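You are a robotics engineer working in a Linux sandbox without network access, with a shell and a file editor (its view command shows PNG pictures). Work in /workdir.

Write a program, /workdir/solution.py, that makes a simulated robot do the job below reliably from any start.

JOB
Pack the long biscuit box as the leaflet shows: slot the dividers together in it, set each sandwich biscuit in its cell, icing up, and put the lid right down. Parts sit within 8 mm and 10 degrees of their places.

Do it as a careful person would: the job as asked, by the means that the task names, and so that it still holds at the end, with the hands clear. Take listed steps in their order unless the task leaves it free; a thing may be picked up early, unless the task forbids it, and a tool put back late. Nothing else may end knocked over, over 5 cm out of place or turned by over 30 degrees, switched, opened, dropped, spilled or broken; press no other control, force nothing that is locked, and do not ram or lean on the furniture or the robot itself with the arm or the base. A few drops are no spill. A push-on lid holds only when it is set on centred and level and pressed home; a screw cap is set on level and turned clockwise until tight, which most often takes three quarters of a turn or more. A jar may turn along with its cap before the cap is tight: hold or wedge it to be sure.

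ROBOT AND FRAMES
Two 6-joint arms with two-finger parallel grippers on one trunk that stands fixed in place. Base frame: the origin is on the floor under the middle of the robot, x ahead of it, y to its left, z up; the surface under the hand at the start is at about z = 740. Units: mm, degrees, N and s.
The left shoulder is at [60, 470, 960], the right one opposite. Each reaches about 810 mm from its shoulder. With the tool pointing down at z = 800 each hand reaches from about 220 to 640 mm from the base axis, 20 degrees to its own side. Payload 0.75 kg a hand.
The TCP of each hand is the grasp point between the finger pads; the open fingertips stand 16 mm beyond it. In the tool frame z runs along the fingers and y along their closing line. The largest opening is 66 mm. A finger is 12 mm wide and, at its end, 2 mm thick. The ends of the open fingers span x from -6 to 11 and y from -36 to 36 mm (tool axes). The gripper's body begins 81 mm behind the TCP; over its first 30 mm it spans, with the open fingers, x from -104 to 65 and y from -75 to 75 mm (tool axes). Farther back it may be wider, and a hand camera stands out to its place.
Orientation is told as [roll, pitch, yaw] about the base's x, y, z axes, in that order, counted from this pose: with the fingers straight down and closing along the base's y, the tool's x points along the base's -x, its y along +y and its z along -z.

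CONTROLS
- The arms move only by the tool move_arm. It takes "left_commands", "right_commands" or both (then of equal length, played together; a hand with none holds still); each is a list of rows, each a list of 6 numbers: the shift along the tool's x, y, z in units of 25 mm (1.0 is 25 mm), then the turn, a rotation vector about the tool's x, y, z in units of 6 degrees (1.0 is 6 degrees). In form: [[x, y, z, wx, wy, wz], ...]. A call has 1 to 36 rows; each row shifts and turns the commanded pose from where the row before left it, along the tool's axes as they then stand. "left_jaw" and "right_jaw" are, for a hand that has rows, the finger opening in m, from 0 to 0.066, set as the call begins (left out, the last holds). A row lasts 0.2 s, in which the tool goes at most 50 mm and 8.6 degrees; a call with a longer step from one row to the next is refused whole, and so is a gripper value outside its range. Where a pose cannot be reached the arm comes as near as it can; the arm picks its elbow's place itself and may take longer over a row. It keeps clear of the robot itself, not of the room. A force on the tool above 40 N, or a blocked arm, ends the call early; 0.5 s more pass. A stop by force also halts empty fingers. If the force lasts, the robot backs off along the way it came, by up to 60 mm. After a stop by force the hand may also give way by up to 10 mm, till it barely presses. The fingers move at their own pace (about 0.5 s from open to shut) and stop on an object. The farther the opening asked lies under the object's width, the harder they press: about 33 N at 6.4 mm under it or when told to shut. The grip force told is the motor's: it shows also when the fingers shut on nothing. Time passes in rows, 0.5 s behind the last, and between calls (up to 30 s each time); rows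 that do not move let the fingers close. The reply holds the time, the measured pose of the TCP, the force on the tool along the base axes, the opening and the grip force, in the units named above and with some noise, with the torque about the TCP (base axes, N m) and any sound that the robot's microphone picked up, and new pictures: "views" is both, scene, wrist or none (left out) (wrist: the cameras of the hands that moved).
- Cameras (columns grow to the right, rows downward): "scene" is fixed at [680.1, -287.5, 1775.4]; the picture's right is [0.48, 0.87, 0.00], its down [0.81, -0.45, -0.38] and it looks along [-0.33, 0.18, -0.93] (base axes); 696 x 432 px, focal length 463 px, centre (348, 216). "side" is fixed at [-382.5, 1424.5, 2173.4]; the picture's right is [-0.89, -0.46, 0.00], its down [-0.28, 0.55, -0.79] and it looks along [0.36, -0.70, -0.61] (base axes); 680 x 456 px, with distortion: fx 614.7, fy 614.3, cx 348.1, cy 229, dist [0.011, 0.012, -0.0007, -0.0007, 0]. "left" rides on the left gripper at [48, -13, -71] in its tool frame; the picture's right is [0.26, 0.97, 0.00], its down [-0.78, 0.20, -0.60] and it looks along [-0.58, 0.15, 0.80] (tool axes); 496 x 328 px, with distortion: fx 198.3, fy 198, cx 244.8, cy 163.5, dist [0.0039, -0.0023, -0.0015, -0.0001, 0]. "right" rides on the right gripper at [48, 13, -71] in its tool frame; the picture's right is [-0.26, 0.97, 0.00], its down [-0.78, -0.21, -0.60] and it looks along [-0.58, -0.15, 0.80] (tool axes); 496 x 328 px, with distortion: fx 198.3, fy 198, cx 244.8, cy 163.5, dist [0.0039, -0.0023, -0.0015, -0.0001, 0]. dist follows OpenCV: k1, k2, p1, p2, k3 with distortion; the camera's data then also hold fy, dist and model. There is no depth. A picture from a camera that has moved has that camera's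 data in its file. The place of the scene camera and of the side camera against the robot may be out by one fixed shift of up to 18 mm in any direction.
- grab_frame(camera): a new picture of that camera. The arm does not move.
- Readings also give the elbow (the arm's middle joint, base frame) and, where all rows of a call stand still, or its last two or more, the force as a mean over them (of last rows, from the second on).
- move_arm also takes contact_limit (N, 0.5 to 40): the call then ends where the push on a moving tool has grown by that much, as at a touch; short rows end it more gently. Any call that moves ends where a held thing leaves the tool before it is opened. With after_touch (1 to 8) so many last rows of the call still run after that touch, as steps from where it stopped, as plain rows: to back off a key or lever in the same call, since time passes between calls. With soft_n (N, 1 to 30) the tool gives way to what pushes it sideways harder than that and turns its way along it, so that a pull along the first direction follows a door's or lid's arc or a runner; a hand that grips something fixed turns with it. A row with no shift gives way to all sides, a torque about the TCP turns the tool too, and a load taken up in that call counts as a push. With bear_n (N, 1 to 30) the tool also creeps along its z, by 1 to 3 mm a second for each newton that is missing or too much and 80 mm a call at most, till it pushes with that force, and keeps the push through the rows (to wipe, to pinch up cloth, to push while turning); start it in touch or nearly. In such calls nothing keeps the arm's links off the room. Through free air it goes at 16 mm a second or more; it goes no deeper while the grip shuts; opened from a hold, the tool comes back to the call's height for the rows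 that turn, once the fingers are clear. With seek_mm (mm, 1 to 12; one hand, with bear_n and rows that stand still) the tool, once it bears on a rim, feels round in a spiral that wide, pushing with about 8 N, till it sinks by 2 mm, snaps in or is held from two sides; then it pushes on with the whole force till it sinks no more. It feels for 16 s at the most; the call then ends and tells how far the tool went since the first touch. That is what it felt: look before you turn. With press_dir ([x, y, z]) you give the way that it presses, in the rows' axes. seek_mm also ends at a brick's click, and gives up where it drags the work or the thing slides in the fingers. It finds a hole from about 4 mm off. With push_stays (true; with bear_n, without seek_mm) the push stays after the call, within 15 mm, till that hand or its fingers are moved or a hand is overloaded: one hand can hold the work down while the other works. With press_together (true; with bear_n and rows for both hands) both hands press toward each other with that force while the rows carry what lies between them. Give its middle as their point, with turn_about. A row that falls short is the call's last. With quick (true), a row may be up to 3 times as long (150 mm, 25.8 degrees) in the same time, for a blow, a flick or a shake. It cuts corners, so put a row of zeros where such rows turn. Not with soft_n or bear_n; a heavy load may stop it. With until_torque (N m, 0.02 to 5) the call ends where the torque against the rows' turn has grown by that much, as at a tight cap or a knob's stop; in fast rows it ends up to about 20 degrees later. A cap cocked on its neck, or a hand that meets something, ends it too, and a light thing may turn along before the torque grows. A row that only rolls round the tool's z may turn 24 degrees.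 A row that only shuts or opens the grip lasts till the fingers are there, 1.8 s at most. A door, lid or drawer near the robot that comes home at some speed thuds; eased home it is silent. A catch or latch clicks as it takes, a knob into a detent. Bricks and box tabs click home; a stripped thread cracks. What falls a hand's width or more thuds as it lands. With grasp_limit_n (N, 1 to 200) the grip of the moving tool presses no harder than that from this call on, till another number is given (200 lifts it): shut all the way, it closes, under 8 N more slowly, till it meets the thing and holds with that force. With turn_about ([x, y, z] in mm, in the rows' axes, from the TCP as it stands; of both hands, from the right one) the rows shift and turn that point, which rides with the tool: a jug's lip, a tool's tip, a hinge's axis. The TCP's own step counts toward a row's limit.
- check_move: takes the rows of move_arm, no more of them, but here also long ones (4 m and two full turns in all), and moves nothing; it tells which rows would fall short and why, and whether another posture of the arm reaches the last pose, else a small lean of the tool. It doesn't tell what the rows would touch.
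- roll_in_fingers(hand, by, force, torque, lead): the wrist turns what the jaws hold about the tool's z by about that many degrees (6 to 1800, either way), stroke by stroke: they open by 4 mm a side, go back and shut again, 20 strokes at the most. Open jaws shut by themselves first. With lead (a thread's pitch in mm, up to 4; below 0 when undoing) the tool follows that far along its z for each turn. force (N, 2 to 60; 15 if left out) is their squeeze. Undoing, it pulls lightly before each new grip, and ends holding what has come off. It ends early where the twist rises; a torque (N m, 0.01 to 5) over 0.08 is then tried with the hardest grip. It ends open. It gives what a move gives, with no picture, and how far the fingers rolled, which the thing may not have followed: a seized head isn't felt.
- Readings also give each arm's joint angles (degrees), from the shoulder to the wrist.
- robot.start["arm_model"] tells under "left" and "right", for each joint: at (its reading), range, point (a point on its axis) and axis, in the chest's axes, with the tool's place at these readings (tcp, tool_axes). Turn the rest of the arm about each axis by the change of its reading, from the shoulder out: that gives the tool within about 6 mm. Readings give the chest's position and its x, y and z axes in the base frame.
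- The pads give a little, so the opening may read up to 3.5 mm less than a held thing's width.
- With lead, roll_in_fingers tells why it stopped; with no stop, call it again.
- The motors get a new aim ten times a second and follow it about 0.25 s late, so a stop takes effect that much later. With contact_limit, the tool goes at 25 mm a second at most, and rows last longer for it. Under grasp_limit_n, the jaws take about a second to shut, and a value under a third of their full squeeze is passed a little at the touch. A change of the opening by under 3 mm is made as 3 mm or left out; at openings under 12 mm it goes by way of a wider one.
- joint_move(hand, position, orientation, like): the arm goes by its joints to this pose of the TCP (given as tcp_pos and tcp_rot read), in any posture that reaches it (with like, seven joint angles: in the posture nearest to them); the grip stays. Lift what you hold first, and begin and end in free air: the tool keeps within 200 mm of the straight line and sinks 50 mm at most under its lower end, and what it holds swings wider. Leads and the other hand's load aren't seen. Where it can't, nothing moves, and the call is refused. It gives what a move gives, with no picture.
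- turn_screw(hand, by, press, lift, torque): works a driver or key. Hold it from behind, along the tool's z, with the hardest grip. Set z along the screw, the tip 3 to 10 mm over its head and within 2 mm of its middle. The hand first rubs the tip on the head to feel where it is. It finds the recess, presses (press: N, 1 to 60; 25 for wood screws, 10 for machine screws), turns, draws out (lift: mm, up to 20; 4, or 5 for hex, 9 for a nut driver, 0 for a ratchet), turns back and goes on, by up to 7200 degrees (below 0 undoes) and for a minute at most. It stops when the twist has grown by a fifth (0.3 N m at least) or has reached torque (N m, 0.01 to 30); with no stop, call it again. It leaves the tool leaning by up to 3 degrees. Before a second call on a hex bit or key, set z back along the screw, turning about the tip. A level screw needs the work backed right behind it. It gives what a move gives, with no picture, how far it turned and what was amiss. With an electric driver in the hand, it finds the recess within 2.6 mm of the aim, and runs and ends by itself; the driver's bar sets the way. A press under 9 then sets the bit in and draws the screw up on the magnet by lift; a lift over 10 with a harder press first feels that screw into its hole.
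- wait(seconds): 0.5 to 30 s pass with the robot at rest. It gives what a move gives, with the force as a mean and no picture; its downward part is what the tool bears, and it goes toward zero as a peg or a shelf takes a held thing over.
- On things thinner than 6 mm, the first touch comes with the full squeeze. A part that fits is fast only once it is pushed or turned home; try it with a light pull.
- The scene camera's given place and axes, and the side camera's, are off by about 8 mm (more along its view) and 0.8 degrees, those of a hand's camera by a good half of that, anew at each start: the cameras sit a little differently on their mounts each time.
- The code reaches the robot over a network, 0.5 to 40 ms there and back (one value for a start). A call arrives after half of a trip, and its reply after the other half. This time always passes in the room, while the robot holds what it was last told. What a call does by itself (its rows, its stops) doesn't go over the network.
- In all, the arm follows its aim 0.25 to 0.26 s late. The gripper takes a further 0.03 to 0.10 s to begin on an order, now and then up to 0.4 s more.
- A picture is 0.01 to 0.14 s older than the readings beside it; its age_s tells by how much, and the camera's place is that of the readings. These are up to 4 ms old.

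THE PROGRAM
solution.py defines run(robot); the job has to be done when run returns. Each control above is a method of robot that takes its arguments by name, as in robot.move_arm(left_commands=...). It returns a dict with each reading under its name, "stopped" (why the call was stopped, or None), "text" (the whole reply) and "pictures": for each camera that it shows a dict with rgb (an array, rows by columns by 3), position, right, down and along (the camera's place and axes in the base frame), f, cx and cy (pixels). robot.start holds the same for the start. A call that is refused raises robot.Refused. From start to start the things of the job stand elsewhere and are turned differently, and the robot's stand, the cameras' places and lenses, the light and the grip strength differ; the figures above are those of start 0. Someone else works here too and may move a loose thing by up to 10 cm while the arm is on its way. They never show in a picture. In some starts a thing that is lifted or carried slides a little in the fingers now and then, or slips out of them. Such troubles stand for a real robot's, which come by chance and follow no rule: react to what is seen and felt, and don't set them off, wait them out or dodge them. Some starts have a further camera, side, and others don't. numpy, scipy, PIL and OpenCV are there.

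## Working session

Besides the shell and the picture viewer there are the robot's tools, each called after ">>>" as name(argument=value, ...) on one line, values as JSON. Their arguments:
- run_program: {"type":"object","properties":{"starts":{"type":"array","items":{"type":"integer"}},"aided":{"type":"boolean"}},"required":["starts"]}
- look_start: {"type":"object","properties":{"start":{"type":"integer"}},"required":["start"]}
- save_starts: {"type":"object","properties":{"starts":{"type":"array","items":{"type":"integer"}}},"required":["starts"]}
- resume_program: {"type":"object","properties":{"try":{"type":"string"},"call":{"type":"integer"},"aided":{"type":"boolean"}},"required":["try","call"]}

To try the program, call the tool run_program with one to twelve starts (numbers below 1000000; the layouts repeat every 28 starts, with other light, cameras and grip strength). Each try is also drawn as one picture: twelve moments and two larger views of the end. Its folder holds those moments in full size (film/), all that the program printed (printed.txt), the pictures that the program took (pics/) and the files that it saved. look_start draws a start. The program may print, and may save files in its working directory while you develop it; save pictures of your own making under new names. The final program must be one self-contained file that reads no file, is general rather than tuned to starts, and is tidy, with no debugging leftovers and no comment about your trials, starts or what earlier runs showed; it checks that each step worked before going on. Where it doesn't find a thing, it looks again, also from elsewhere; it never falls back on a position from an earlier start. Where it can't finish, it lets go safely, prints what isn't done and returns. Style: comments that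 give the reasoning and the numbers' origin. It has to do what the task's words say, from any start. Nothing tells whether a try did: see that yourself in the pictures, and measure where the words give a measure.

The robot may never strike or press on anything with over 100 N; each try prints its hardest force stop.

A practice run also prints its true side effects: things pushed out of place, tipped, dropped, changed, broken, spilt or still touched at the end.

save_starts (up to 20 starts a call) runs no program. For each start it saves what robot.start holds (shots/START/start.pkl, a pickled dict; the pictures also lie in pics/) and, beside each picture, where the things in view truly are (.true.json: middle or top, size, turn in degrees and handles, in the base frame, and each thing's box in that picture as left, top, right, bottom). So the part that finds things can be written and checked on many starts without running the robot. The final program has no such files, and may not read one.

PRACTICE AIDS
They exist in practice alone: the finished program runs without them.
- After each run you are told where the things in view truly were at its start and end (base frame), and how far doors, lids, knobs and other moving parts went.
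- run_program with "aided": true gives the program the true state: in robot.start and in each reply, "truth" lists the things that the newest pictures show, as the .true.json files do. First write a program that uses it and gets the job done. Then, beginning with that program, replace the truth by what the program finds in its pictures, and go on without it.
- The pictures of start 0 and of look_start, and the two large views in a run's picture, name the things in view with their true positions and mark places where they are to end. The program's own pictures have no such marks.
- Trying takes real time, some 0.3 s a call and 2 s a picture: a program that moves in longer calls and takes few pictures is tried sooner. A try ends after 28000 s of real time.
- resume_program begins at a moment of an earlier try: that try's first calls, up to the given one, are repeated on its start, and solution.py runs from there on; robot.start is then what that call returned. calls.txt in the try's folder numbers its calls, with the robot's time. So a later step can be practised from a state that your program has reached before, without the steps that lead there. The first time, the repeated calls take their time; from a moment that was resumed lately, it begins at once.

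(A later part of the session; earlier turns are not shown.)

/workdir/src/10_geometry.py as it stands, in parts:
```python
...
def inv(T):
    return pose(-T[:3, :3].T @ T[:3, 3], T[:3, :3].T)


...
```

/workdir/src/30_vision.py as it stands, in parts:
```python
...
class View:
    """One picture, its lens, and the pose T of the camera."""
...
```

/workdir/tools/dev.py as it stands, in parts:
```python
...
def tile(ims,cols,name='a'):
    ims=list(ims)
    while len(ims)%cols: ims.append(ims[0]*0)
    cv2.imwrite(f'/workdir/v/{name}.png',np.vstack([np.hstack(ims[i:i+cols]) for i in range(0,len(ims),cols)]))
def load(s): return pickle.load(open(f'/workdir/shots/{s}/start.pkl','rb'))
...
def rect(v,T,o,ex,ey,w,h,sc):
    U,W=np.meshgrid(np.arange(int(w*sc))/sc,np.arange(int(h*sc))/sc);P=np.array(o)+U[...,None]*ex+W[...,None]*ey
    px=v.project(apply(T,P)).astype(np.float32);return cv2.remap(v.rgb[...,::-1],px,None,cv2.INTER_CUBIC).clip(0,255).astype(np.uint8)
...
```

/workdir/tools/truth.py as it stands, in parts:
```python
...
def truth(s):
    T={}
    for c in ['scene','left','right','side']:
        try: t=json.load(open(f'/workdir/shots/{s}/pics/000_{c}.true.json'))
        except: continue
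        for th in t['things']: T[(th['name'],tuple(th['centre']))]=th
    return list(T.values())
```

```bash
cd /workdir && cat src/60_control.py src/70_table.py
```

```text
# ---------------------------------------------------------------------------------------------
# Moving and looking with one arm.
# ---------------------------------------------------------------------------------------------

FULL_STRETCH = 604.0
JOINT_RANGE = np.array([(-175, 175), (-104, 70), (2, 178), (-175, 175), (-105, 126), (-175, 175)])
# Friction lets each joint trail its aim by about this much, either way, and the shoulder sags.
TRAIL = np.array([0.2, 0.75, 0.4, 0.25, 0.2, 0.25])
SAG = np.array([0.0, -0.35, 0.1, -0.25, 0.0, 0.0])
LEAST_STEP = np.array([0.05, 0.1, 0.1, 0.15, 0.15, 0.15])
# The true joint angles differ from the read ones by a fixed part and a part that varies with the
# posture (standard deviations, degrees).
FIXED_ERROR = np.array([0.7, 0.7, 0.7, 3.0, 3.0, 3.0])
VARYING_ERROR = np.array([0.15, 0.3, 0.3, 0.6, 0.6, 0.6])


class Trouble(Exception):
    """A step didn't work."""


def between(side, A, B, part):
    """A pose on the way from A to B. The wrist goes straight, so it stays within reach, and the
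    hand turns the way round that the last joint allows."""
    wrists, yaws, leans = [], [], []
    for T in (A, B):
        q = joints(side, T)
        wrists.append(T[:3, 3] - WRIST_TO_TCP * T[:3, 2])
        yaws.append(q[0] - q[5] + wrap(yaw_of(T @ DOWN) - q[0] + q[5]))
        leans.append(unstep(turn("z", -yaws[-1]) @ T @ DOWN) * (0, 0, 0, 1, 1, 1))
    wrist, yaw, lean, height = ((1 - part) * a + part * b for a, b in (wrists, yaws, leans, (A[2, 3], B[2, 3])))
    T = turn("z", yaw) @ step(lean) @ DOWN
    T[:3, 3] = *(wrist + WRIST_TO_TCP * T[:3, 2])[:2], height
    return T


class Hand:
    """One arm. Poses given to it and told by it are true ones, as far as it has learnt them."""

    def __init__(self, robot, side):
        self.robot, self.side = robot, side
        self.fixed, self.offset, self.spread = None, np.zeros(6), np.diag(FIXED_ERROR ** 2)
        self.lag = np.c_[SAG, TRAIL]
        self.lag_spread = np.array([np.diag([0.3, 0.3 * trail]) ** 2 for trail in TRAIL])
        self.mount = self.held = self.grip = self.seen_at = self.view = None
        self.note(robot.start)
        self.aim = self.q

    def note(self, reply):
        self.reply = reply
        angles = Rotation.from_euler("xyz", reply[self.side + "_tcp_rot"], degrees=True)
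        self.read = pose(reply[self.side + "_tcp_pos"], angles.as_matrix()) @ DOWN
        self.q = joints(self.side, self.read)
        self.opening = reply[self.side + "_opening"]

    @property
    def T(self):
        return forward(self.side, self.q + self.offset)

    def reaches(self, T, margin=0.0):
        q = joints(self.side, T)
        return (stretch(self.side, T) < FULL_STRETCH - margin and q[4] > 5
                and (np.abs(q - JOINT_RANGE.mean(axis=1)) < np.ptp(JOINT_RANGE, axis=1) / 2 - 2 - margin).all())

    def play(self, aims, jaw=None, **options):
        """Sends a row for each of these joint aims. Tells whether they all ran."""
        rows = []
        for a, b in zip([self.aim] + aims, aims):
            whole = unstep(inv(forward(self.side, a)) @ forward(self.side, b))
            parts = np.linspace(0, 1, int(max(norm(whole[:3]) / 48, norm(whole[3:]) / 8)) + 2)
            poses = [forward(self.side, a + part * (b - a)) for part in parts]
            rows += [(unstep(inv(A) @ B) / (25, 25, 25, 6, 6, 6)).tolist() for A, B in zip(poses, poses[1:])]
        if jaw is not None:
            options[self.side + "_jaw"] = jaw / 1000
        for first in range(0, len(rows), 36):
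            self.note(self.robot.move_arm(**{self.side + "_commands": rows[first:first + 36]}, **options))
            if self.reply["stopped"] or "out of reach" in self.reply["text"]:
                # The robot then goes on from where it has got to.
                self.aim = self.q
                return False
        self.aim = aims[-1]
        return True

    def move(self, *goals, pace=30.0, touching=False, jaw=None):
        """Goes through the goals at up to pace mm a row, each joint aimed ahead by its trail."""
        path, A = [], self.T
        for B in goals:
            if not self.reaches(B):
                raise Trouble(f"the {self.side} arm can't reach {B[:3, 3].round()}")
            probe = [between(self.side, A, B, part) for part in np.linspace(0, 1, 13)]
            moves = np.array([unstep(inv(a) @ b) for a, b in zip(probe, probe[1:])])
            rows = 12 * max(norm(moves[:, :3]).max() / pace, norm(moves[:, 3:]).max() / min(pace / 4, 6.0))
            parts = np.linspace(0, 1, int(rows) + 2)[1:]
            if B is goals[-1]:
                # A joint that is eased to rest ends the same way behind its aim each time.
                parts = np.r_[parts[:-1], 1 - parts[0] * np.array([0.4, 0.12, 0.0])]
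            path += [between(self.side, A, B, part) for part in parts]
            A = B
        track = np.array([self.q] + [joints(self.side, T) - self.offset for T in path])
        ways = np.zeros_like(track)
        for j in range(6):
            # Between its turning points a joint goes one way. One that has next to no way to go is
            # aimed at the middle of its play, where it stays put.
            steps = np.diff(track[:, j])
            turns = np.r_[0, np.flatnonzero(steps[1:] * steps[:-1] <= 0) + 1, len(steps)]
            for a, b in zip(turns, turns[1:]):
                if abs(track[b, j] - track[a, j]) > LEAST_STEP[j]:
                    ways[a + 1:b + 1, j] = np.sign(steps[a])
        done = self.play(list((track + self.lag[:, 0] + ways * self.lag[:, 1])[1:]), jaw)
        if done and not touching:
            self.learn_lag(ways[-1], track[0])
        return done

    def learn_lag(self, way, before):
        """A Kalman filter for each joint's sag and trail, from where it has come to rest."""
        travel = norm(self.q - before)
        for j in range(6):
            self.lag_spread[j] += np.diag([0.03, 0.005]) ** 2 * (travel + 2)
            if way[j]:
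                h = np.array([1.0, way[j]])
                gain = self.lag_spread[j] @ h / (h @ self.lag_spread[j] @ h + 0.1 ** 2)
                self.lag[j] += gain * (self.aim[j] - self.q[j] - h @ self.lag[j])
                self.lag_spread[j] -= np.outer(gain, h @ self.lag_spread[j])

    def settle(self, T, within=0.7, point=None, rise=5.0):
        """Comes down on T again and again, till a point of the tool rests close enough to its place.

        A small step alone would stick or overshoot; a run-up from above repeats to half a millimetre.
        """
        point = np.array([(0, 0, TIP)] if point is None else point, float)
        for _ in range(6):
            miss = apply(self.T, point) - apply(T, point)
            if norm(miss[:, :2]).max() < within and np.abs(miss[:, 2]).max() < 2 * within + 0.3:
                break
            self.move(shift(z=rise) @ T, T, pace=2.5)

    def set_jaw(self, opening, **options):
        self.play([self.aim] * 2, opening, **options)

    def strain(self, T):
        """How awkward a pose is: near full stretch, near the end of the roll, or with the wrist
        straight, where its two rolls work against each other."""
        if not self.reaches(T, 7):
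            return np.inf
        q = joints(self.side, T)
        return ((max(stretch(self.side, T) - 545, 0) / 25) ** 2 + (q[5] / 130) ** 4 + (q[3] / 70) ** 2
                + (max(30 - q[4], 0) / 10) ** 2)

    def look(self):
        """A new picture. What was learnt of the arm's error in another posture fades."""
        self.play([self.aim], views="wrist")
        view = self.view = View(self.reply["pictures"][self.side])
        if self.mount is None:
            mount, share = find_mount(view, inv(self.read) @ view.T, self.opening)
            if share < 0.7:
                return None
            self.mount = mount
        if self.seen_at is not None:
            keep = np.exp(-norm(self.q - self.seen_at) / 30)
            if self.fixed is not None:
                self.offset = self.fixed + keep * (self.offset - self.fixed)
                self.spread = keep ** 2 * self.spread[:6, :6]
            self.spread[:6, :6] += np.diag(2 * (1 - keep ** 2) * VARYING_ERROR ** 2 + 0.03 ** 2)
        self.seen_at = self.q
        view.T = self.T @ self.mount
        hide_fingers(view, self.mount, self.opening)
        return view

    def locate(self, thing, T, others, doubt=(15, 15, 0.5, 10), least=0.55):
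        """Measures, in the last picture, a thing that stands about at T, and the arm's own error
        with it. doubt tells how far its x, y, z and yaw may be out; None goes on from the last
        measurement of a thing that has stayed put. Tells whether the thing showed clearly."""
        prior = self.spread if doubt is None else block_diag(self.spread[:6, :6], np.diag(doubt) ** 2)
        root = np.linalg.cholesky(prior)

        def seen(v):
            x = root @ v
            return inv(forward(self.side, self.q + self.offset + x[:6]) @ self.mount) @ T @ flat(*x[6:])

        def covers(v):
            return ([(other.kind.shape, seen(v) @ inv(thing.T) @ other.T) for other in others]
                    + ([(self.held.kind.shape, inv(self.mount) @ self.grip)] if self.held else []))

        reaches = (20, 14, 9, 5, 3, 2) if thing.kind.radius > 30 else (14, 9, 5, 3, 2)
        fit = fit_outline(self.view, lambda v: [(thing.kind.shape, seen(v))], np.ones(10), covers, reaches)
        if fit.share < least or fit.matched < 25:
            return False
        x = root @ fit.x
        self.spread = root @ np.linalg.inv(np.eye(10) + fit.information) @ root.T
        self.offset = self.offset + x[:6]
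        self.view.T = self.T @ self.mount
        thing.T = T @ flat(*x[6:])
        return True

    def locate_held(self, others=(), doubt=(3, 3, 3, 4, 4, 4)):
        """Measures, in the last picture, how the held thing sits in the fingers."""
        tips = inv(self.grip) @ shift(z=TIP)
        covers = [(other.kind.shape, inv(self.view.T) @ other.T) for other in others]
        fit = fit_outline(self.view, lambda x: [(self.held.kind.shape, inv(self.mount) @ shift(z=TIP) @ step(x) @ inv(tips))],
                          doubt, lambda x: covers, (12, 8, 5, 3, 2))
        if fit.share < 0.5 or fit.matched < 15:
            return False
        self.grip = shift(z=TIP) @ step(fit.x) @ inv(tips)
        self.held.T = self.T @ self.grip
        return True

# ---------------------------------------------------------------------------------------------
# Finding things, and taking them.
# ---------------------------------------------------------------------------------------------

PARK = {"left": flat(300, 420, 960, 0) @ DOWN, "right": flat(320, -440, 960, 0) @ DOWN}
# Spots to look at in a search. A picture from 300 mm covers some 200 mm ahead and 500 mm across.
SPOTS = {"left": [(x, y) for x in (300, 450, 600) for y in (-50, 190, 420)],
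         "right": [(x, y) for x in (280, 420, 560, 680) for y in (50, -130, -430)]}


def pinch(x, y, z, yaw, lean, bite=4.0):
    """A tool pose whose pads, bite mm above their tips, meet at a point. A lean about the closing
    line draws the wrist back to the camera's side and leaves the pads upright."""
    return flat(x, y, z, yaw) @ turn("y", -lean) @ DOWN @ shift(-1.7, 0, bite - TIP)


def easiest(hand, options, stations):
    """Of (cost, tool pose on a thing) options, the one that is easiest at all the thing's stations."""
    costs = [cost + max(hand.strain(S @ G) for S in stations) for cost, G in options]
    return min(costs), options[int(np.argmin(costs))][1]


class Table:
    """What is known of the things on the table, and the two hands that work there."""

    def __init__(self, robot):
        self.robot = robot
        self.left, self.right = Hand(robot, "left"), Hand(robot, "right")
        self.things, self.packed, self.box = [], [], None

    def around(self, thing):
        """The things that may cover this one in a picture."""
        return [other for other in self.things if other is not thing and other not in (self.left.held, self.right.held)
                and apart(other.T, thing.T) < other.kind.radius + thing.kind.radius + 40]

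    def overlook(self, hand, point, distance=300.0, yaw=0.0):
        """Shows a point to the hand's camera, 14 degrees off the fingers' line, where they hide nothing."""
        ray = np.array([-np.sin(np.radians(14)), 0, np.cos(np.radians(14))])
        options = []
        for turned, lean in itertools.product(range(-90, 91, 15), range(-10, 50, 5)):
            T = pose(point) @ turn("z", yaw + turned) @ turn("y", -lean) @ DOWN @ pose((-48, 0, 71) - distance * ray)
            options.append(((turned / 45) ** 2 + (lean / 20) ** 2, T))
        cost, T = easiest(hand, options, [np.eye(4)])
        if np.isfinite(cost):
            hand.move(T, pace=45)
            return hand.look()

    def see(self, hand, thing, radius=120.0):
        """Measures a thing in the hand's last picture: where it was, or else nearby."""
        before = thing.T
        found = hand.locate(thing, thing.T, self.around(thing))
        if not found and radius:
            for _, T in self.candidates(hand.view, thing.kind, thing.T[2, 3], thing.T[:2, 3], radius, thing)[:3]:
                T = T @ turn("z", wrap(yaw_of(T) - yaw_of(before), thing.kind.period or 1e-6) - yaw_of(T) + yaw_of(before))
                found = found or hand.locate(thing, T, [other for other in self.packed if thing is self.box])
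        if found and thing is self.box:
            for part in self.packed:
                part.T = thing.T @ inv(before) @ part.T
        return found

    def candidates(self, view, kind, base, middle, radius, sought=None):
        """search(), without the places of the box, the lid and what is packed."""
        taken = [thing for thing in self.things if thing.kind in (BOX, LID) and thing is not sought]
        return [(score, T) for score, T in search(view, kind, base, middle, radius)
                if not any((np.abs((inv(thing.T) @ T)[:2, 3]) < (60, 138)).all() for thing in taken)]
```

```bash
cd /workdir && cat tools/build.sh tools/debug.py tools/show.py tools/e9.py tools/rep.py tools/lay.py tools/truth.py
```

```text
#!/bin/bash
# build.sh [extra files...] : concatenates the library and the given files into solution.py
cd /workdir; cat "$@" > solution.py; python3 -m py_compile solution.py && wc -l solution.py

# ---- debug ----
import pickle, os, sys, time
np.set_printoptions(suppress=True,precision=2,linewidth=200)
_fit=fit_outline;DBG=dict(n=0,tag='',ims={},on=True)
def _draw(view,placed,others,label,sc=1.5):
    im=cv2.resize((255*(view.rgb[...,::-1]/255)**.8).astype(np.uint8),None,fx=sc,fy=sc,interpolation=cv2.INTER_CUBIC)
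    for i,(s,T) in enumerate(placed):
        p,t=s.outline(view,T,others+placed[:i]+placed[i+1:])
        if not len(p): continue
        px,out=normals(view,T,p,t);off,cl=find_edges(view,s.colour,px,out,2)
        for (u,v),o,c in zip(px,off,cl): cv2.circle(im,(int((u+.5)*sc),int((v+.5)*sc)),1,(0,255,0) if c>.25 and abs(o)<1 else (255,0,0),-1)
    im=im[::-1,::-1].copy();cv2.putText(im,label,(4,18),0,.55,(0,255,255),1);return im
_LOG=open('log.txt','w');_robot=[None]
def log(*a): print(*a,file=_LOG,flush=True)
def fit_outline(view,place,sigma,others=lambda x:[],reaches=(12,6,3,2),start=None):
    f=_fit(view,place,sigma,others,reaches,start);pl=place(f.x)
    if pl[0][0].colour!='dark':
        DBG['n']+=1;name=[k.name for k in globals().values() if isinstance(k,Kind) and k.shape is pl[0][0]]
        label=f"{DBG['n']} {sys._getframe(1).f_code.co_name} {name[0] if name else ''} m{f.matched} s{f.share:.2f}"
        log('   fit',label,'pic',DBG.get('pic'),'' if len(f.x)==10 else f.x)
        DBG['ims'][DBG['n']]=cv2.imencode('.jpg',_draw(view,pl,others(f.x),label),[1,85])[1]
    return f
_look=Hand.look
def look(self):
    v=_look(self);DBG['pic']=DBG.get('pic',0)+1
    DBG.setdefault('looks',[]).append(dict(side=self.side,q=self.q,offset=self.offset,mount=self.mount,opening=self.opening,grip=self.grip,held=self.held and self.held.kind.name,time=self.reply.get('time'),
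        picture={k:(cv2.imencode('.png',np.asarray(x,np.uint8))[1] if k=='rgb' else x) for k,x in self.reply['pictures'][self.side].items()}))
    log(f"look {DBG['pic']} {self.side} t={self.reply.get('time')} open {self.opening}",p4(self.T@shift(z=TIP)@DOWN));return v
Hand.look=look
_loc=Hand.locate
def locate(self,thing,*a,**k):
    r=_loc(self,thing,*a,**k)
    if r: log('      ->',thing.kind.name,p4(thing.T),'off',self.offset)
    return r
Hand.locate=locate
_play=Hand.play
def play(self,*a,**k):
    r=_play(self,*a,**k)
    if not r: log('PLAY STOPPED',self.reply['stopped'],[l for l in self.reply['text'].split('\n') if 'reach' in l])
    s=[l for l in self.reply['text'].split('\n') if any(w in l for w in('sound','heard','thud','click','crack'))]
    if s: log('SOUND',self.reply['time'],s)
    return r
Hand.play=play
def p4(T):
    y=yaw_of(T);l=unstep(turn('z',-y)@T);return f'[{T[0,3]:.1f} {T[1,3]:.1f} {T[2,3]:.1f}] yaw {y:.2f} tilt {l[3]:.2f} {l[4]:.2f}'
_run=run
def run(robot):
    try: _run(robot)
    except Exception:
        import traceback;log(traceback.format_exc());print(traceback.format_exc()[-600:])
    finally: pickle.dump(DBG,open('dbg.pkl','wb'))
import sys,pickle,cv2,numpy as np
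# show.py run cols scale n1 n2 ... (fit numbers; pN = raw look N)
D=pickle.load(open(f'/workdir/runs/{sys.argv[1]}/dbg.pkl','rb'));cols=int(sys.argv[2]);sc=float(sys.argv[3]);ims=[]
for a in sys.argv[4:]:
    if a[0]=='p':
        im=cv2.imdecode(D['looks'][int(a[1:])-1]['picture']['rgb'],1)[::-1,::-1,::-1];im=cv2.resize((255*(im/255)**.8).astype(np.uint8),(744,492),interpolation=cv2.INTER_CUBIC);cv2.putText(im,a,(4,18),0,.55,(0,255,255),1)
    else: im=cv2.imdecode(D['ims'][int(a)],1)
    ims.append(cv2.resize(im,None,fx=sc,fy=sc,interpolation=cv2.INTER_AREA))
while len(ims)%cols: ims.append(ims[0]*0)
cv2.imwrite('/workdir/v/a.png',np.vstack([np.hstack(ims[i:i+cols]) for i in range(0,len(ims),cols)]))
def run(robot):
    W=Table(robot);L,R=W.left,W.right
    L.move(PARK['left'],pace=45)
    for p in ((420,-130),(560,-130),(420,-430),(560,-430),(280,-430)): W.overlook(R,(*p,TABLE))
    for y in (0,):
        for p,yaw in (((400,-100),0),((330,-50),60)): W.overlook(R,(*p,TABLE),220,yaw)
    R.move(PARK['right'],pace=45)
    for p in ((450,190),(600,190),(300,190),(450,-50),(300,-50)): W.overlook(L,(*p,TABLE))
"replay helpers: exec this, then H=hand_at(run,n)"
import glob,pickle,sys
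for f in sorted(glob.glob('/workdir/src/[1-8]*.py')): exec(open(f).read())
_s=open('/workdir/tools/dev.py').read();exec(_s[_s.index('np.set_print'):]);exec(open('/workdir/tools/truth.py').read())
def p4(T):
    y=yaw_of(T);l=unstep(turn('z',-y)@T);return f'[{T[0,3]:.1f} {T[1,3]:.1f} {T[2,3]:.1f}] yaw {y:.2f} tilt {l[3]:.2f} {l[4]:.2f}'
def looks(run): return pickle.load(open(f'/workdir/runs/{run}/dbg.pkl','rb'))['looks']
def hand_at(k,H=None):
    if H is None:
        H=Hand.__new__(Hand);H.side=k['side'];H.offset=k['offset'];H.spread=np.diag(FIXED_ERROR**2);H.held=None
    H.q=k['q'];H.mount=k['mount'];H.opening=k['opening'];H.grip=k['grip']
    if k['held']: H.held=Thing([x for x in globals().values() if isinstance(x,Kind) and x.name==k['held']][0],H.T@H.grip)
    p=dict(k['picture']);p['rgb']=cv2.imdecode(p['rgb'],1);v=H.view=View(p);v.T=H.T@H.mount;hide_fingers(v,H.mount,H.opening);return H
exec(open('/workdir/tools/truth.py').read())
for s in range(28):
    T=truth(s);b=[t for t in T if 'box' in t['name']];l=[t for t in T if 'long div' in t['name']];sh=np.array([t['centre'] for t in T if 'short' in t['name']]);bi=np.array([t['centre'] for t in T if 'sand' in t['name']])
    f=lambda t:(t[0]['centre'][:2],t[0]['yaw']+90) if t else None
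    print(s,f(b),f(l),sh.mean(0)[:2].round(),[t['yaw'] for t in T if 'short' in t['name']][0],bi.mean(0)[:2].round(),[t['yaw']+90 for t in T if 'sand' in t['name']][0])
import json,numpy as np
def truth(s):
    T={}
    for c in ['scene','left','right','side']:
        try: t=json.load(open(f'/workdir/shots/{s}/pics/000_{c}.true.json'))
        except: continue
        for th in t['things']: T[(th['name'],tuple(th['centre']))]=th
    return list(T.values())
```

```bash
cd /workdir && cat tools/mock.py tools/dev.py; python tools/lay.py
```

```text
"""Kinematic stand-in: python3 tools/mock.py start [seed]; runs solution.py in /workdir/runs/mock<start>"""
import sys,os,pickle,time
start=int(sys.argv[1]);seed=int(sys.argv[2]) if len(sys.argv)>2 else 0
src=open('/workdir/solution.py').read();exec(open('/workdir/tools/truth.py').read())
d=f'/workdir/runs/mock{start}';os.makedirs(d,exist_ok=True);os.chdir(d)
G={'__name__':'sol'};exec(compile(src,'solution.py','exec'),G);globals().update({k:v for k,v in G.items() if not k.startswith('__')})
rng=np.random.default_rng(seed+start)
COL=dict(pink=(220,135,150),card=(225,225,215),rose=(230,145,172),green=(130,185,150),lilac=(165,140,205),dark=(30,28,27),wood=(180,133,85),gold=(200,155,80),blue=(100,135,160),tray=(190,183,165),bake=(150,100,50),floor=(110,90,80))
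class O:
    def __init__(s,kind,T): s.kind,s.T=kind,T
def sol(colour,solids): return (colour,solids,Shape('x',solids,spacing=500).planes)
class Mock:
    class Refused(Exception): pass
    def __init__(s):
        st=pickle.load(open(f'/workdir/shots/{start}/start.pkl','rb'));T=truth(start);s.st=st;s.t=0;s.calls=0;s.pics=0
        s.obj=[]
        for t in T:
            k={'long biscuit box':BOX,'long divider':LONG,'short divider':SHORT}.get(t['name']) or {'h':HEART,'f':FLOWER,'r':ROUND}[t['name'][0]]
            s.obj.append(O(k,flat(*t['centre'][:2],t['foot_top_z'][0],t['yaw']+(0 if k is SHORT else 90))))
        s.box=[o for o in s.obj if o.kind is BOX][0];b=s.box.T
        s.obj.append(O(LID,flat(b[0,3]+rng.uniform(150,195),b[1,3]+rng.uniform(-20,20),TABLE,rng.uniform(-10,10))))
        sh=[o.T for o in s.obj if o.kind is SHORT];s.mat=flat(*np.mean([x[:2,3] for x in sh],0),TABLE,wrap(yaw_of(sh[0]),180))
        bi=[o.T for o in s.obj if o.kind in(HEART,FLOWER,ROUND)];s.tray=flat(*np.mean([x[:2,3] for x in bi],0),TABLE,yaw_of(bi[0]))
        s.edge=b[0,3]-130
        s.solids={}
        for k in(BOX,LID,LONG,SHORT):
            s.solids[k]=[(k.shape.colour,[k.shape.corners[8*i:8*i+8] for i in range(len(k.shape.planes))],k.shape.planes)]
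        s.solids[BOX].append(sol('gold',[block(-51,51,-129,129,0,FLOOR)]))
        s.solids[LID].append(sol('card',[block(-57.3,57.3,-7.5,7.5,18,19),block(-18,18,-26,26,19,30),block(-10,10,-5,5,19,33)]))
        for k in(HEART,FLOWER,ROUND): s.solids[k]=[sol('bake',[k.shape.corners*(.8,.8,.97)])]
        s.static=[(s.mat,sol('blue',[block(-200,70,-140,140,0,6)])),(s.tray,sol('tray',[block(-130,155,-105,105,0,4)]))]
        s.a={}
        for side in('left','right'):
            R=pose(st[side+'_tcp_pos'],Rotation.from_euler('xyz',st[side+'_tcp_rot'],degrees=True).as_matrix())@DOWN;v=View(st['pictures'][side]);nom=inv(R)@v.T
            s.a[side]=dict(cmd=R,q=joints(side,R),off=rng.normal(size=6)*FIXED_ERROR*.7,nom=nom,mount=nom@step(rng.normal(size=6)*(3,3,3,.3,.3,.3)),jaw=66.,held=None,rays=v.rays(np.stack(np.meshgrid(np.arange(992)/2-.25,np.arange(656)/2-.25),-1)).astype(np.float32),v=v)
        s.start=s.reply();s.start['pictures']=st['pictures'];s.hook=None
    def true(s,side): a=s.a[side];return forward(side,a['q']+a['off']+VARYING_ERROR*np.sin(a['q']/25))
    def reply(s,text='',stopped=None):
        r=dict(time=round(s.t,1),text=text,stopped=stopped,pictures={})
        for side,a in s.a.items():
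            T=forward(side,a['q']);r[side+'_tcp_pos']=T[:3,3].round(1).tolist();r[side+'_tcp_rot']=Rotation.from_matrix((T@DOWN)[:3,:3]).as_euler('xyz',degrees=True).round(1).tolist();r[side+'_opening']=a['jaw'];r[side+'_grip_force']=5.;r[side+'_contact_force']=[0,0,0]
        return r
    def render(s,side):
        s.pics+=1;a=s.a[side];v=a['v'];H=s.true(side);C=H@a['mount'];rays=a['rays'];w=rays@C[:3,:3].T.astype(np.float32)
        z=((TABLE-C[2,3])/np.minimum(w[...,2],-1e-3)).astype(np.float32);im=np.where((C[0,3]+z*w[...,0]>s.edge)[...,None],np.float32(COL['wood']),np.float32(COL['floor']))
        items=s.static+[(o.T,p) for o in s.obj for p in s.solids[o.kind]]+[(H,sol('dark',[on_finger(p,k,a['jaw']) for p in(WEDGE,KNUCKLE) for k in(1,-1)]))]
        for T,(col,solids,planes) in items:
            U=inv(C)@T;eye=inv(U)[:3,3]
            for pts,pl in zip(solids,planes):
                P=apply(U,pts)
                if P[:,2].max()<2: continue
                P[:,2]=np.maximum(P[:,2],2);px=v.project(P)*2;lo=np.clip(px.min(0)-8,0,(992,656)).astype(int);hi=np.clip(px.max(0)+8,0,(992,656)).astype(int)
                if (hi<=lo).any(): continue
                sl=np.s_[lo[1]:hi[1],lo[0]:hi[0]];rate=rays[sl]@(pl[:,:3]@U[:3,:3].T).T.astype(np.float32);rate[rate==0]=1e-9
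                t=(-(pl[:,:3]@eye+pl[:,3])).astype(np.float32)/rate;e=np.where(rate<0,t,-1e9);k=e.argmax(-1);e=e.max(-1);hit=(e<np.where(rate>0,t,1e9).min(-1))&(e>0)&(e<z[sl])
                z[sl][hit]=e[hit];im[sl][hit]=np.float32(COL[col])*(.75+.25*np.abs((pl[:,:3]@T[:3,:3].T)[:,2]))[k[hit]][:,None]
        for o in s.obj:
            if o.kind in(HEART,FLOWER,ROUND):
                P=apply(inv(C)@o.T,o.kind.shape.points)
                if P[:,2].min()<10 or o.T[:3,2]@(C[:3,3]-o.T[:3,3])<25: continue
                m=np.zeros(z.shape,np.uint8);cv2.fillPoly(m,[((v.project(P)*2+.5)*8).astype(np.int32)],1,shift=3);m=cv2.erode(m,np.ones((2,2),np.uint8))>0
                U=inv(C)@o.T;dz=(U[:3,2]@apply(U,(0,0,BISCUIT_HEIGHT)))/(rays[m]@U[:3,2]);ok=dz<z[m]+.5;mm=m.copy();mm[m]=ok;im[mm]=COL[o.kind.shape.colour];z[mm]=dz[ok]
        im=cv2.GaussianBlur(cv2.resize(im,(496,328),interpolation=cv2.INTER_AREA),(0,0),.5)+rng.normal(size=(328,496,3))*2
        N=forward(side,a['q'])@a['nom'];p=dict(s.st['pictures'][side]);p.update(rgb=im.clip(0,255).astype(np.uint8),position=N[:3,3],right=N[:3,0],down=N[:3,1],along=N[:3,2]);return p
    def grab_frame(s,camera): return dict(pictures={camera:s.render(camera) if camera in s.a else s.st['pictures'][camera]})
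    def drop(s,a):
        o=a['held'];a['held']=None;r=inv(s.box.T)@o.T;inside=(np.abs(r[:2,3])<(52,130)).all() and o is not s.box
        z=TABLE+((RIM-17 if o.kind is LID else FLOOR) if inside else 4*(np.abs(apply(inv(s.tray),o.T[:3,3])[:2]-(12,0))<(142,105)).all())
        if o.T[2,3]-z>14 or o.T[2,3]-z<-7: print('MOCK release',o.kind.name,'from',round(o.T[2,3]-z,1))
        o.T=flat(o.T[0,3],o.T[1,3],z,yaw_of(o.T))
    def move_arm(s,views=None,**k):
        s.calls+=1;text=''
        for side,a in s.a.items():
            rows=k.get(side+'_commands')
            if not rows: continue
            assert 1<=len(rows)<=36
            if side+'_jaw' in k:
                j=k[side+'_jaw']*1000;assert 0<=j<=66.001;H=s.true(side)
                if a['held'] and j>a['jaw']: s.drop(a)
                if not a['held'] and j<a['jaw']:
                    for o in s.obj:
                        U=inv(o.T)@H;pts=apply(U,[(1.7,y,TIP-3) for y in np.arange(-a['jaw']/2,a['jaw']/2,.25)]);ins=np.zeros(len(pts),bool)
                        for pl in (o.kind.shape.planes if o.kind is not LID else s.solids[LID][1][2][2:]): ins|=((pts@pl[:,:3].T+pl[:,3])<0).all(1)
                        if ins.any() and ins.sum()*.25>j:
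                            mid=pts[ins].mean(0);G=inv(U)
                            if o.kind in(LONG,SHORT,BOX): G=about((1.7,0,TIP-3),turn('z',-wrap(np.degrees(np.arctan2(G[1,0],G[0,0])),90)))@G
                            G=shift(y=-apply(G,mid)[1])@G;a['held']=o;a['grip']=G;j=ins.sum()*.25-1;break
                if not a['held'] or j>=a['jaw'] or 'grip' in a: a['jaw']=j if j>0 or not a['held'] else a['jaw']
            for n,row in enumerate(rows):
                r=np.array(row)*(25,25,25,6,6,6)
                if norm(r[:3])>50 or norm(r[3:])>8.6: raise s.Refused('row too long')
                a['cmd']=a['cmd']@step(r);aim=joints(side,a['cmd']);s.t+=.2
                if stretch(side,a['cmd'])>605.5 or (aim<JOINT_RANGE[:,0]).any() or (aim>JOINT_RANGE[:,1]).any() or np.abs(aim-a['q']).max()>60:
                    text='out of reach';print('MOCK out of reach',side,aim,a['q']);a['cmd']=forward(side,a['q']);break
                w=TRAIL*np.abs(1+.2*rng.normal(size=6));a['q']=np.clip(a['q'],aim-SAG-w,aim-SAG+w)
                H=s.true(side)
                if a['held']:
                    o=a['held'];old=o.T;o.T=H@a['grip']
                    if o is s.box:
                        for p in s.obj:
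                            if p is not o and (np.abs((inv(old)@p.T)[:2,3])<(52,130)).all(): p.T=o.T@inv(old)@p.T
                low=apply(H,[(0,0,TIP),(65,75,-81),(65,-75,-81),(-104,75,-81),(-104,-75,-81)])[:,2]
                if low[0]<TABLE or low[1:].min()<TABLE+RIM: print('MOCK low',side,low)
                if norm(s.true('left')[:3,3]-s.true('right')[:3,3])<200 and s.calls>2: print('MOCK hands close')
            s.t+=.5
        if s.hook: s.hook(s)
        r=s.reply(text)
        if views: r['pictures']={side:s.render(side) for side in s.a if k.get(side+'_commands')}
        return r
m=Mock();t0=time.time()
if len(sys.argv)>3: exec(open(sys.argv[3]).read())
G['run'](m)
B=inv(m.box.T);out=[]
for o in m.obj:
    r=B@o.T
    if o is not m.box: out.append(f"{o.kind.name[:2]}({r[0,3]:.0f},{r[1,3]:.0f},{wrap(yaw_of(r),o.kind.period or 1e-6):.0f})" if (np.abs(r[:2,3])<(52,130)).all() else o.kind.name[:2]+'-')
print(f'mock {start}: t={m.t:.0f} calls={m.calls} pics={m.pics} real={time.time()-t0:.0f}',' '.join(out))
import glob,pickle,sys,json
for f in ('10_geometry','20_arm','30_vision','40_hand','50_things'): exec(open(f'/workdir/src/{f}.py').read())
np.set_printoptions(suppress=True,precision=2,linewidth=200)
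def rpyT(p,o): return pose(p,Rotation.from_euler('xyz',o,degrees=True).as_matrix())@DOWN
def draw(view,placed,others=(),sc=2,rot=True,gamma=.8):
    im=cv2.resize((255*(view.rgb[...,::-1]/255)**gamma).astype(np.uint8),None,fx=sc,fy=sc,interpolation=cv2.INTER_CUBIC)
    for i,(s,T) in enumerate(placed):
        p,t=s.outline(view,T,list(others)+placed[:i]+placed[i+1:])
        if not len(p): continue
        px,out=normals(view,T,p,t);off,cl=find_edges(view,s.colour,px,out,2)
        for (u,v),o,c in zip(px,off,cl):
            im[int((v+.5)*sc),int((u+.5)*sc)]=0
            cv2.circle(im,(int((u+.5)*sc),int((v+.5)*sc)),1,(0,255,0) if c>.25 and abs(o)<1 else (255,0,0),-1)
    return im[::-1,::-1].copy() if rot else im
def tile(ims,cols,name='a'):
    ims=list(ims)
    while len(ims)%cols: ims.append(ims[0]*0)
    cv2.imwrite(f'/workdir/v/{name}.png',np.vstack([np.hstack(ims[i:i+cols]) for i in range(0,len(ims),cols)]))
def load(s): return pickle.load(open(f'/workdir/shots/{s}/start.pkl','rb'))
def tcp(r,side): return rpyT(r[side+'_tcp_pos'],r[side+'_tcp_rot'])
def views(K,tags=None):
    "hand views of a log with mounts from the fingers; v.T = reading * true mount"
    out=[];mount={}
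    R=[(k['r'],k['side']) for k in K if (tags is None or k['tag'] in tags) and k['side'] in k['r']['pictures']] if 'r' in K[0] else [(r,s) for r in K for s in('left','right') if s in r['pictures']]
    for side in('left','right'):
        c=[(r,View(r['pictures'][side])) for r,s in R if s==side and r[side+'_opening']>40][:4]
        if c: mount[side]=max((find_mount(v,inv(tcp(r,side))@v.T,r[side+'_opening']) for r,v in c),key=lambda m:m[1])[0]
    for r,side in R:
        v=View(r['pictures'][side]);v.side=side;v.r=r;v.mount=mount[side];v.read=tcp(r,side);v.T=v.read@v.mount;hide_fingers(v,v.mount,r[side+'_opening']);out.append(v)
    return out
def dims(V,Ts,make,warp,g,sg,others=lambda g:[],rounds=3,sig=[5,5,5,2,2,2]):
    "joint fit of dimensions g and per-view poses; make(g)->Shape, warp(points,g0,g1)"
    g=np.array(g,float);gp=g.copy();Ts=list(Ts)
    for it in range(rounds):
        S=make(g);A=np.diag(np.array(sg,float)**-2.);b=A@(g-gp);rs=[]
        for i,v in enumerate(V):
            O=lambda T:[(o,T) for o in others(g)]
            f=fit_outline(v,lambda x:[(S,inv(step(x))@Ts[i])],sig,others=O(Ts[i]),reaches=(4,3,2));Ts[i]=T=inv(step(f.x))@Ts[i]
            p,t=S.outline(v,T,O(T))
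            if len(p)<20: continue
            px,out=normals(v,T,p,t);off,cl=find_edges(v,S.colour,px,out,3);e=px+off[:,None]*out
            m=lambda z:((v.project(apply(inv(step(z[:6]))@T,warp(p,g,g+z[6:])))-e)*out).sum(1)
            n=6+len(g);r=m(np.zeros(n));J=np.stack([(m(.01*d)-r)/.01 for d in np.eye(n)],1);w=cl*(cl>.25)/(1+(r/1.5)**2)**2
            H=J.T@(J*w[:,None]);H[:6,:6]+=np.diag(np.array(sig,float)**-2.);q=J.T@(w*r);Ki=H[6:,:6]@np.linalg.inv(H[:6,:6])
            A+=H[6:,6:]-Ki@H[:6,6:];b+=q[6:]-Ki@q[:6];rs+=list(r[cl>.25])
        g=g-np.linalg.solve(A,b);print(g,'med',round(np.median(np.abs(rs)),3),'bias',round(np.median(rs),3))
    print('sd',np.sqrt(np.diag(np.linalg.inv(A))))
    return g,Ts
def wsym(v,a,b): return np.sign(v)*np.interp(np.abs(v),[0]+list(a),[0]+list(b))
def rect(v,T,o,ex,ey,w,h,sc):
    U,W=np.meshgrid(np.arange(int(w*sc))/sc,np.arange(int(h*sc))/sc);P=np.array(o)+U[...,None]*ex+W[...,None]*ey
    px=v.project(apply(T,P)).astype(np.float32);return cv2.remap(v.rgb[...,::-1],px,None,cv2.INTER_CUBIC).clip(0,255).astype(np.uint8)
def jac(side,q):
    T=forward(side,q);J=[]
    for e in np.eye(6):
        U=forward(side,q+1e-3*e);J.append(np.r_[(U-T)[:3,3]/1000,np.radians(unstep(U@inv(T))[3:])]/np.radians(1e-3))
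    return np.array(J).T
def plot(x,y,w=240,h=220,line=False,c=None,title=''):
    im=np.full((h,w,3),255,np.uint8);x=np.array(x,float);y=np.array(y,float)
    u=(10+(x-x.min())/(np.ptp(x)+1e-9)*(w-20)).astype(int);v=(h-14-(y-y.min())/(np.ptp(y)+1e-9)*(h-30)).astype(int)
    c=np.arange(len(x)) if c is None else np.array(c,float);C=cv2.applyColorMap((255*(c-c.min())/(np.ptp(c)+1e-9)).astype(np.uint8),cv2.COLORMAP_JET)[:,0]
    if line: cv2.polylines(im,[np.c_[u,v].astype(np.int32)],False,(190,190,190))
    for a,b,k in zip(u,v,C): cv2.circle(im,(int(a),int(b)),2,tuple(int(z*.8) for z in k),-1)
    cv2.putText(im,f'{title} y {y.min():.2f}..{y.max():.2f}',(2,11),0,.38,(0,0,0));cv2.putText(im,f'x {x.min():.2f}..{x.max():.2f}',(2,h-2),0,.38,(0,0,0));im[:,-1]=im[-1]=0
    return im
0 ([369.0, -132.0], -8.0) ([331.0, -439.0], 0.0) [ 461. -439.] 0.0 [393. 164.] -3.0
1 ([410.0, -16.0], 19.0) ([389.0, -333.0], -11.0) [ 516. -358.] -11.0 [480. 288.] 0.0
2 ([365.0, -78.0], -16.0) ([337.0, -412.0], 12.0) [ 464. -386.] 12.0 [404. 223.] -1.0
3 ([392.0, -104.0], 1.0) ([340.0, -449.0], 14.0) [ 466. -418.] 14.0 [403. 166.] 4.0
4 ([445.0, -66.0], -6.0) ([424.0, -367.0], 0.0) [ 554. -368.] 0.0 [481. 210.] -4.0
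5 ([469.0, -163.0], -2.0) ([420.0, -496.0], 201.0) [ 588. -457.] 4.0 [529. 118.] 4.0
6 ([365.0, -124.0], -11.0) ([337.0, -433.0], -1.0) [ 467. -435.] -1.0 [391. 195.] -14.0
7 ([379.0, -155.0], 8.0) ([379.0, -524.0], 25.0) [ 497. -470.] 25.0 [420. 124.] -6.0
8 ([372.0, -60.0], 5.0) ([315.0, -402.0], 183.0) [ 504. -367.] 7.0 [414. 238.] 14.0
9 ([473.0, -119.0], -9.0) ([443.0, -420.0], -14.0) [ 568. -480.] -24.0 [533. 175.] 8.0
10 ([375.0, -110.0], -15.0) ([368.0, -447.0], 6.0) [ 497. -433.] 6.0 [396. 179.] 1.0
11 ([492.0, -148.0], 3.0) ([432.0, -457.0], -12.0) [ 559. -484.] -12.0 [519. 138.] -11.0
12 ([381.0, -140.0], 5.0) ([355.0, -490.0], 15.0) [ 481. -457.] 15.0 [414. 135.] -6.0
13 ([371.0, -177.0], 10.0) ([368.0, -480.0], -8.0) [ 497. -498.] -8.0 [422. 125.] 12.0
14 ([374.0, 8.0], 6.0) ([343.0, -357.0], 7.0) [ 472. -342.] 7.0 [397. 272.] -3.0
15 ([359.0, -172.0], 7.0) ([346.0, -476.0], 3.0) [ 476. -469.] 3.0 [390. 127.] -5.0
16 ([429.0, -136.0], -4.0) ([416.0, -474.0], 7.0) [ 545. -458.] 7.0 [480. 142.] 11.0
17 ([430.0, 6.0], -3.0) ([359.0, -345.0], -15.0) [ 510. -322.] -8.0 [466. 280.] -7.0
18 ([438.0, -24.0], -1.0) ([365.0, -400.0], -17.0) [ 532. -392.] -6.0 [463. 240.] -2.0
19 ([332.0, -125.0], 0.0) ([260.0, -418.0], 152.0) [ 408. -462.] -13.0 [363. 163.] 5.0
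20 ([391.0, -104.0], 8.0) ([357.0, -459.0], 20.0) [ 480. -414.] 20.0 [411. 164.] -3.0
21 ([440.0, -85.0], 1.0) ([418.0, -381.0], -1.0) [ 548. -384.] -1.0 [455. 226.] 9.0
22 ([360.0, -50.0], -2.0) ([368.0, -363.0], 2.0) [ 498. -358.] 2.0 [419. 240.] -1.0
23 ([426.0, -170.0], -10.0) ([373.0, -557.0], -7.0) [ 537. -478.] 7.0 [451. 121.] -4.0
24 ([428.0, -60.0], 11.0) ([377.0, -368.0], -6.0) [ 506. -382.] -6.0 [487. 218.] 1.0
25 ([357.0, -115.0], -4.0) ([366.0, -447.0], 195.0) [ 507. -448.] 2.0 [422. 186.] -3.0
26 ([411.0, -118.0], -19.0) ([400.0, -470.0], 179.0) [ 542. -449.] -4.0 [477. 182.] 17.0
27 ([361.0, -107.0], -3.0) ([342.0, -412.0], 1.0) [ 472. -409.] 1.0 [401. 163.] 3.0
```

View /workdir/start0/pics/000_scene.png

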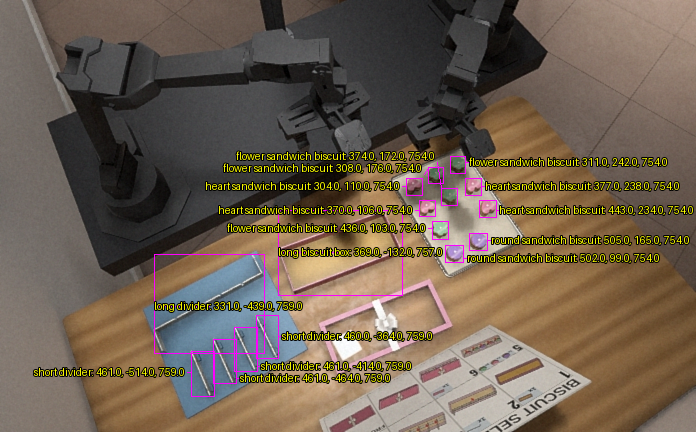

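```bash
cd /workdir && cat > tools/t14.py <<'E'
exec(open('/workdir/tools/dev.py').read());exec(open('/workdir/tools/truth.py').read())
ims=[]
for s in range(0,28,2):
    st=load(s);v=View(st['pictures']['scene']);b=[t for t in truth(s) if 'box' in t['name']][0]['centre']
    im=rect(v,inv(v.T),(b[0]+520,b[1]+330,740),np.array([0,-1.,0]),np.array([-1.,0,0]),620,700,.42)
    cv2.putText(im,str(s),(3,14),0,.5,(0,255,255));ims.append(im)
tile(ims,5)
E
python3 tools/t14.py
```

```text
(no output)
```

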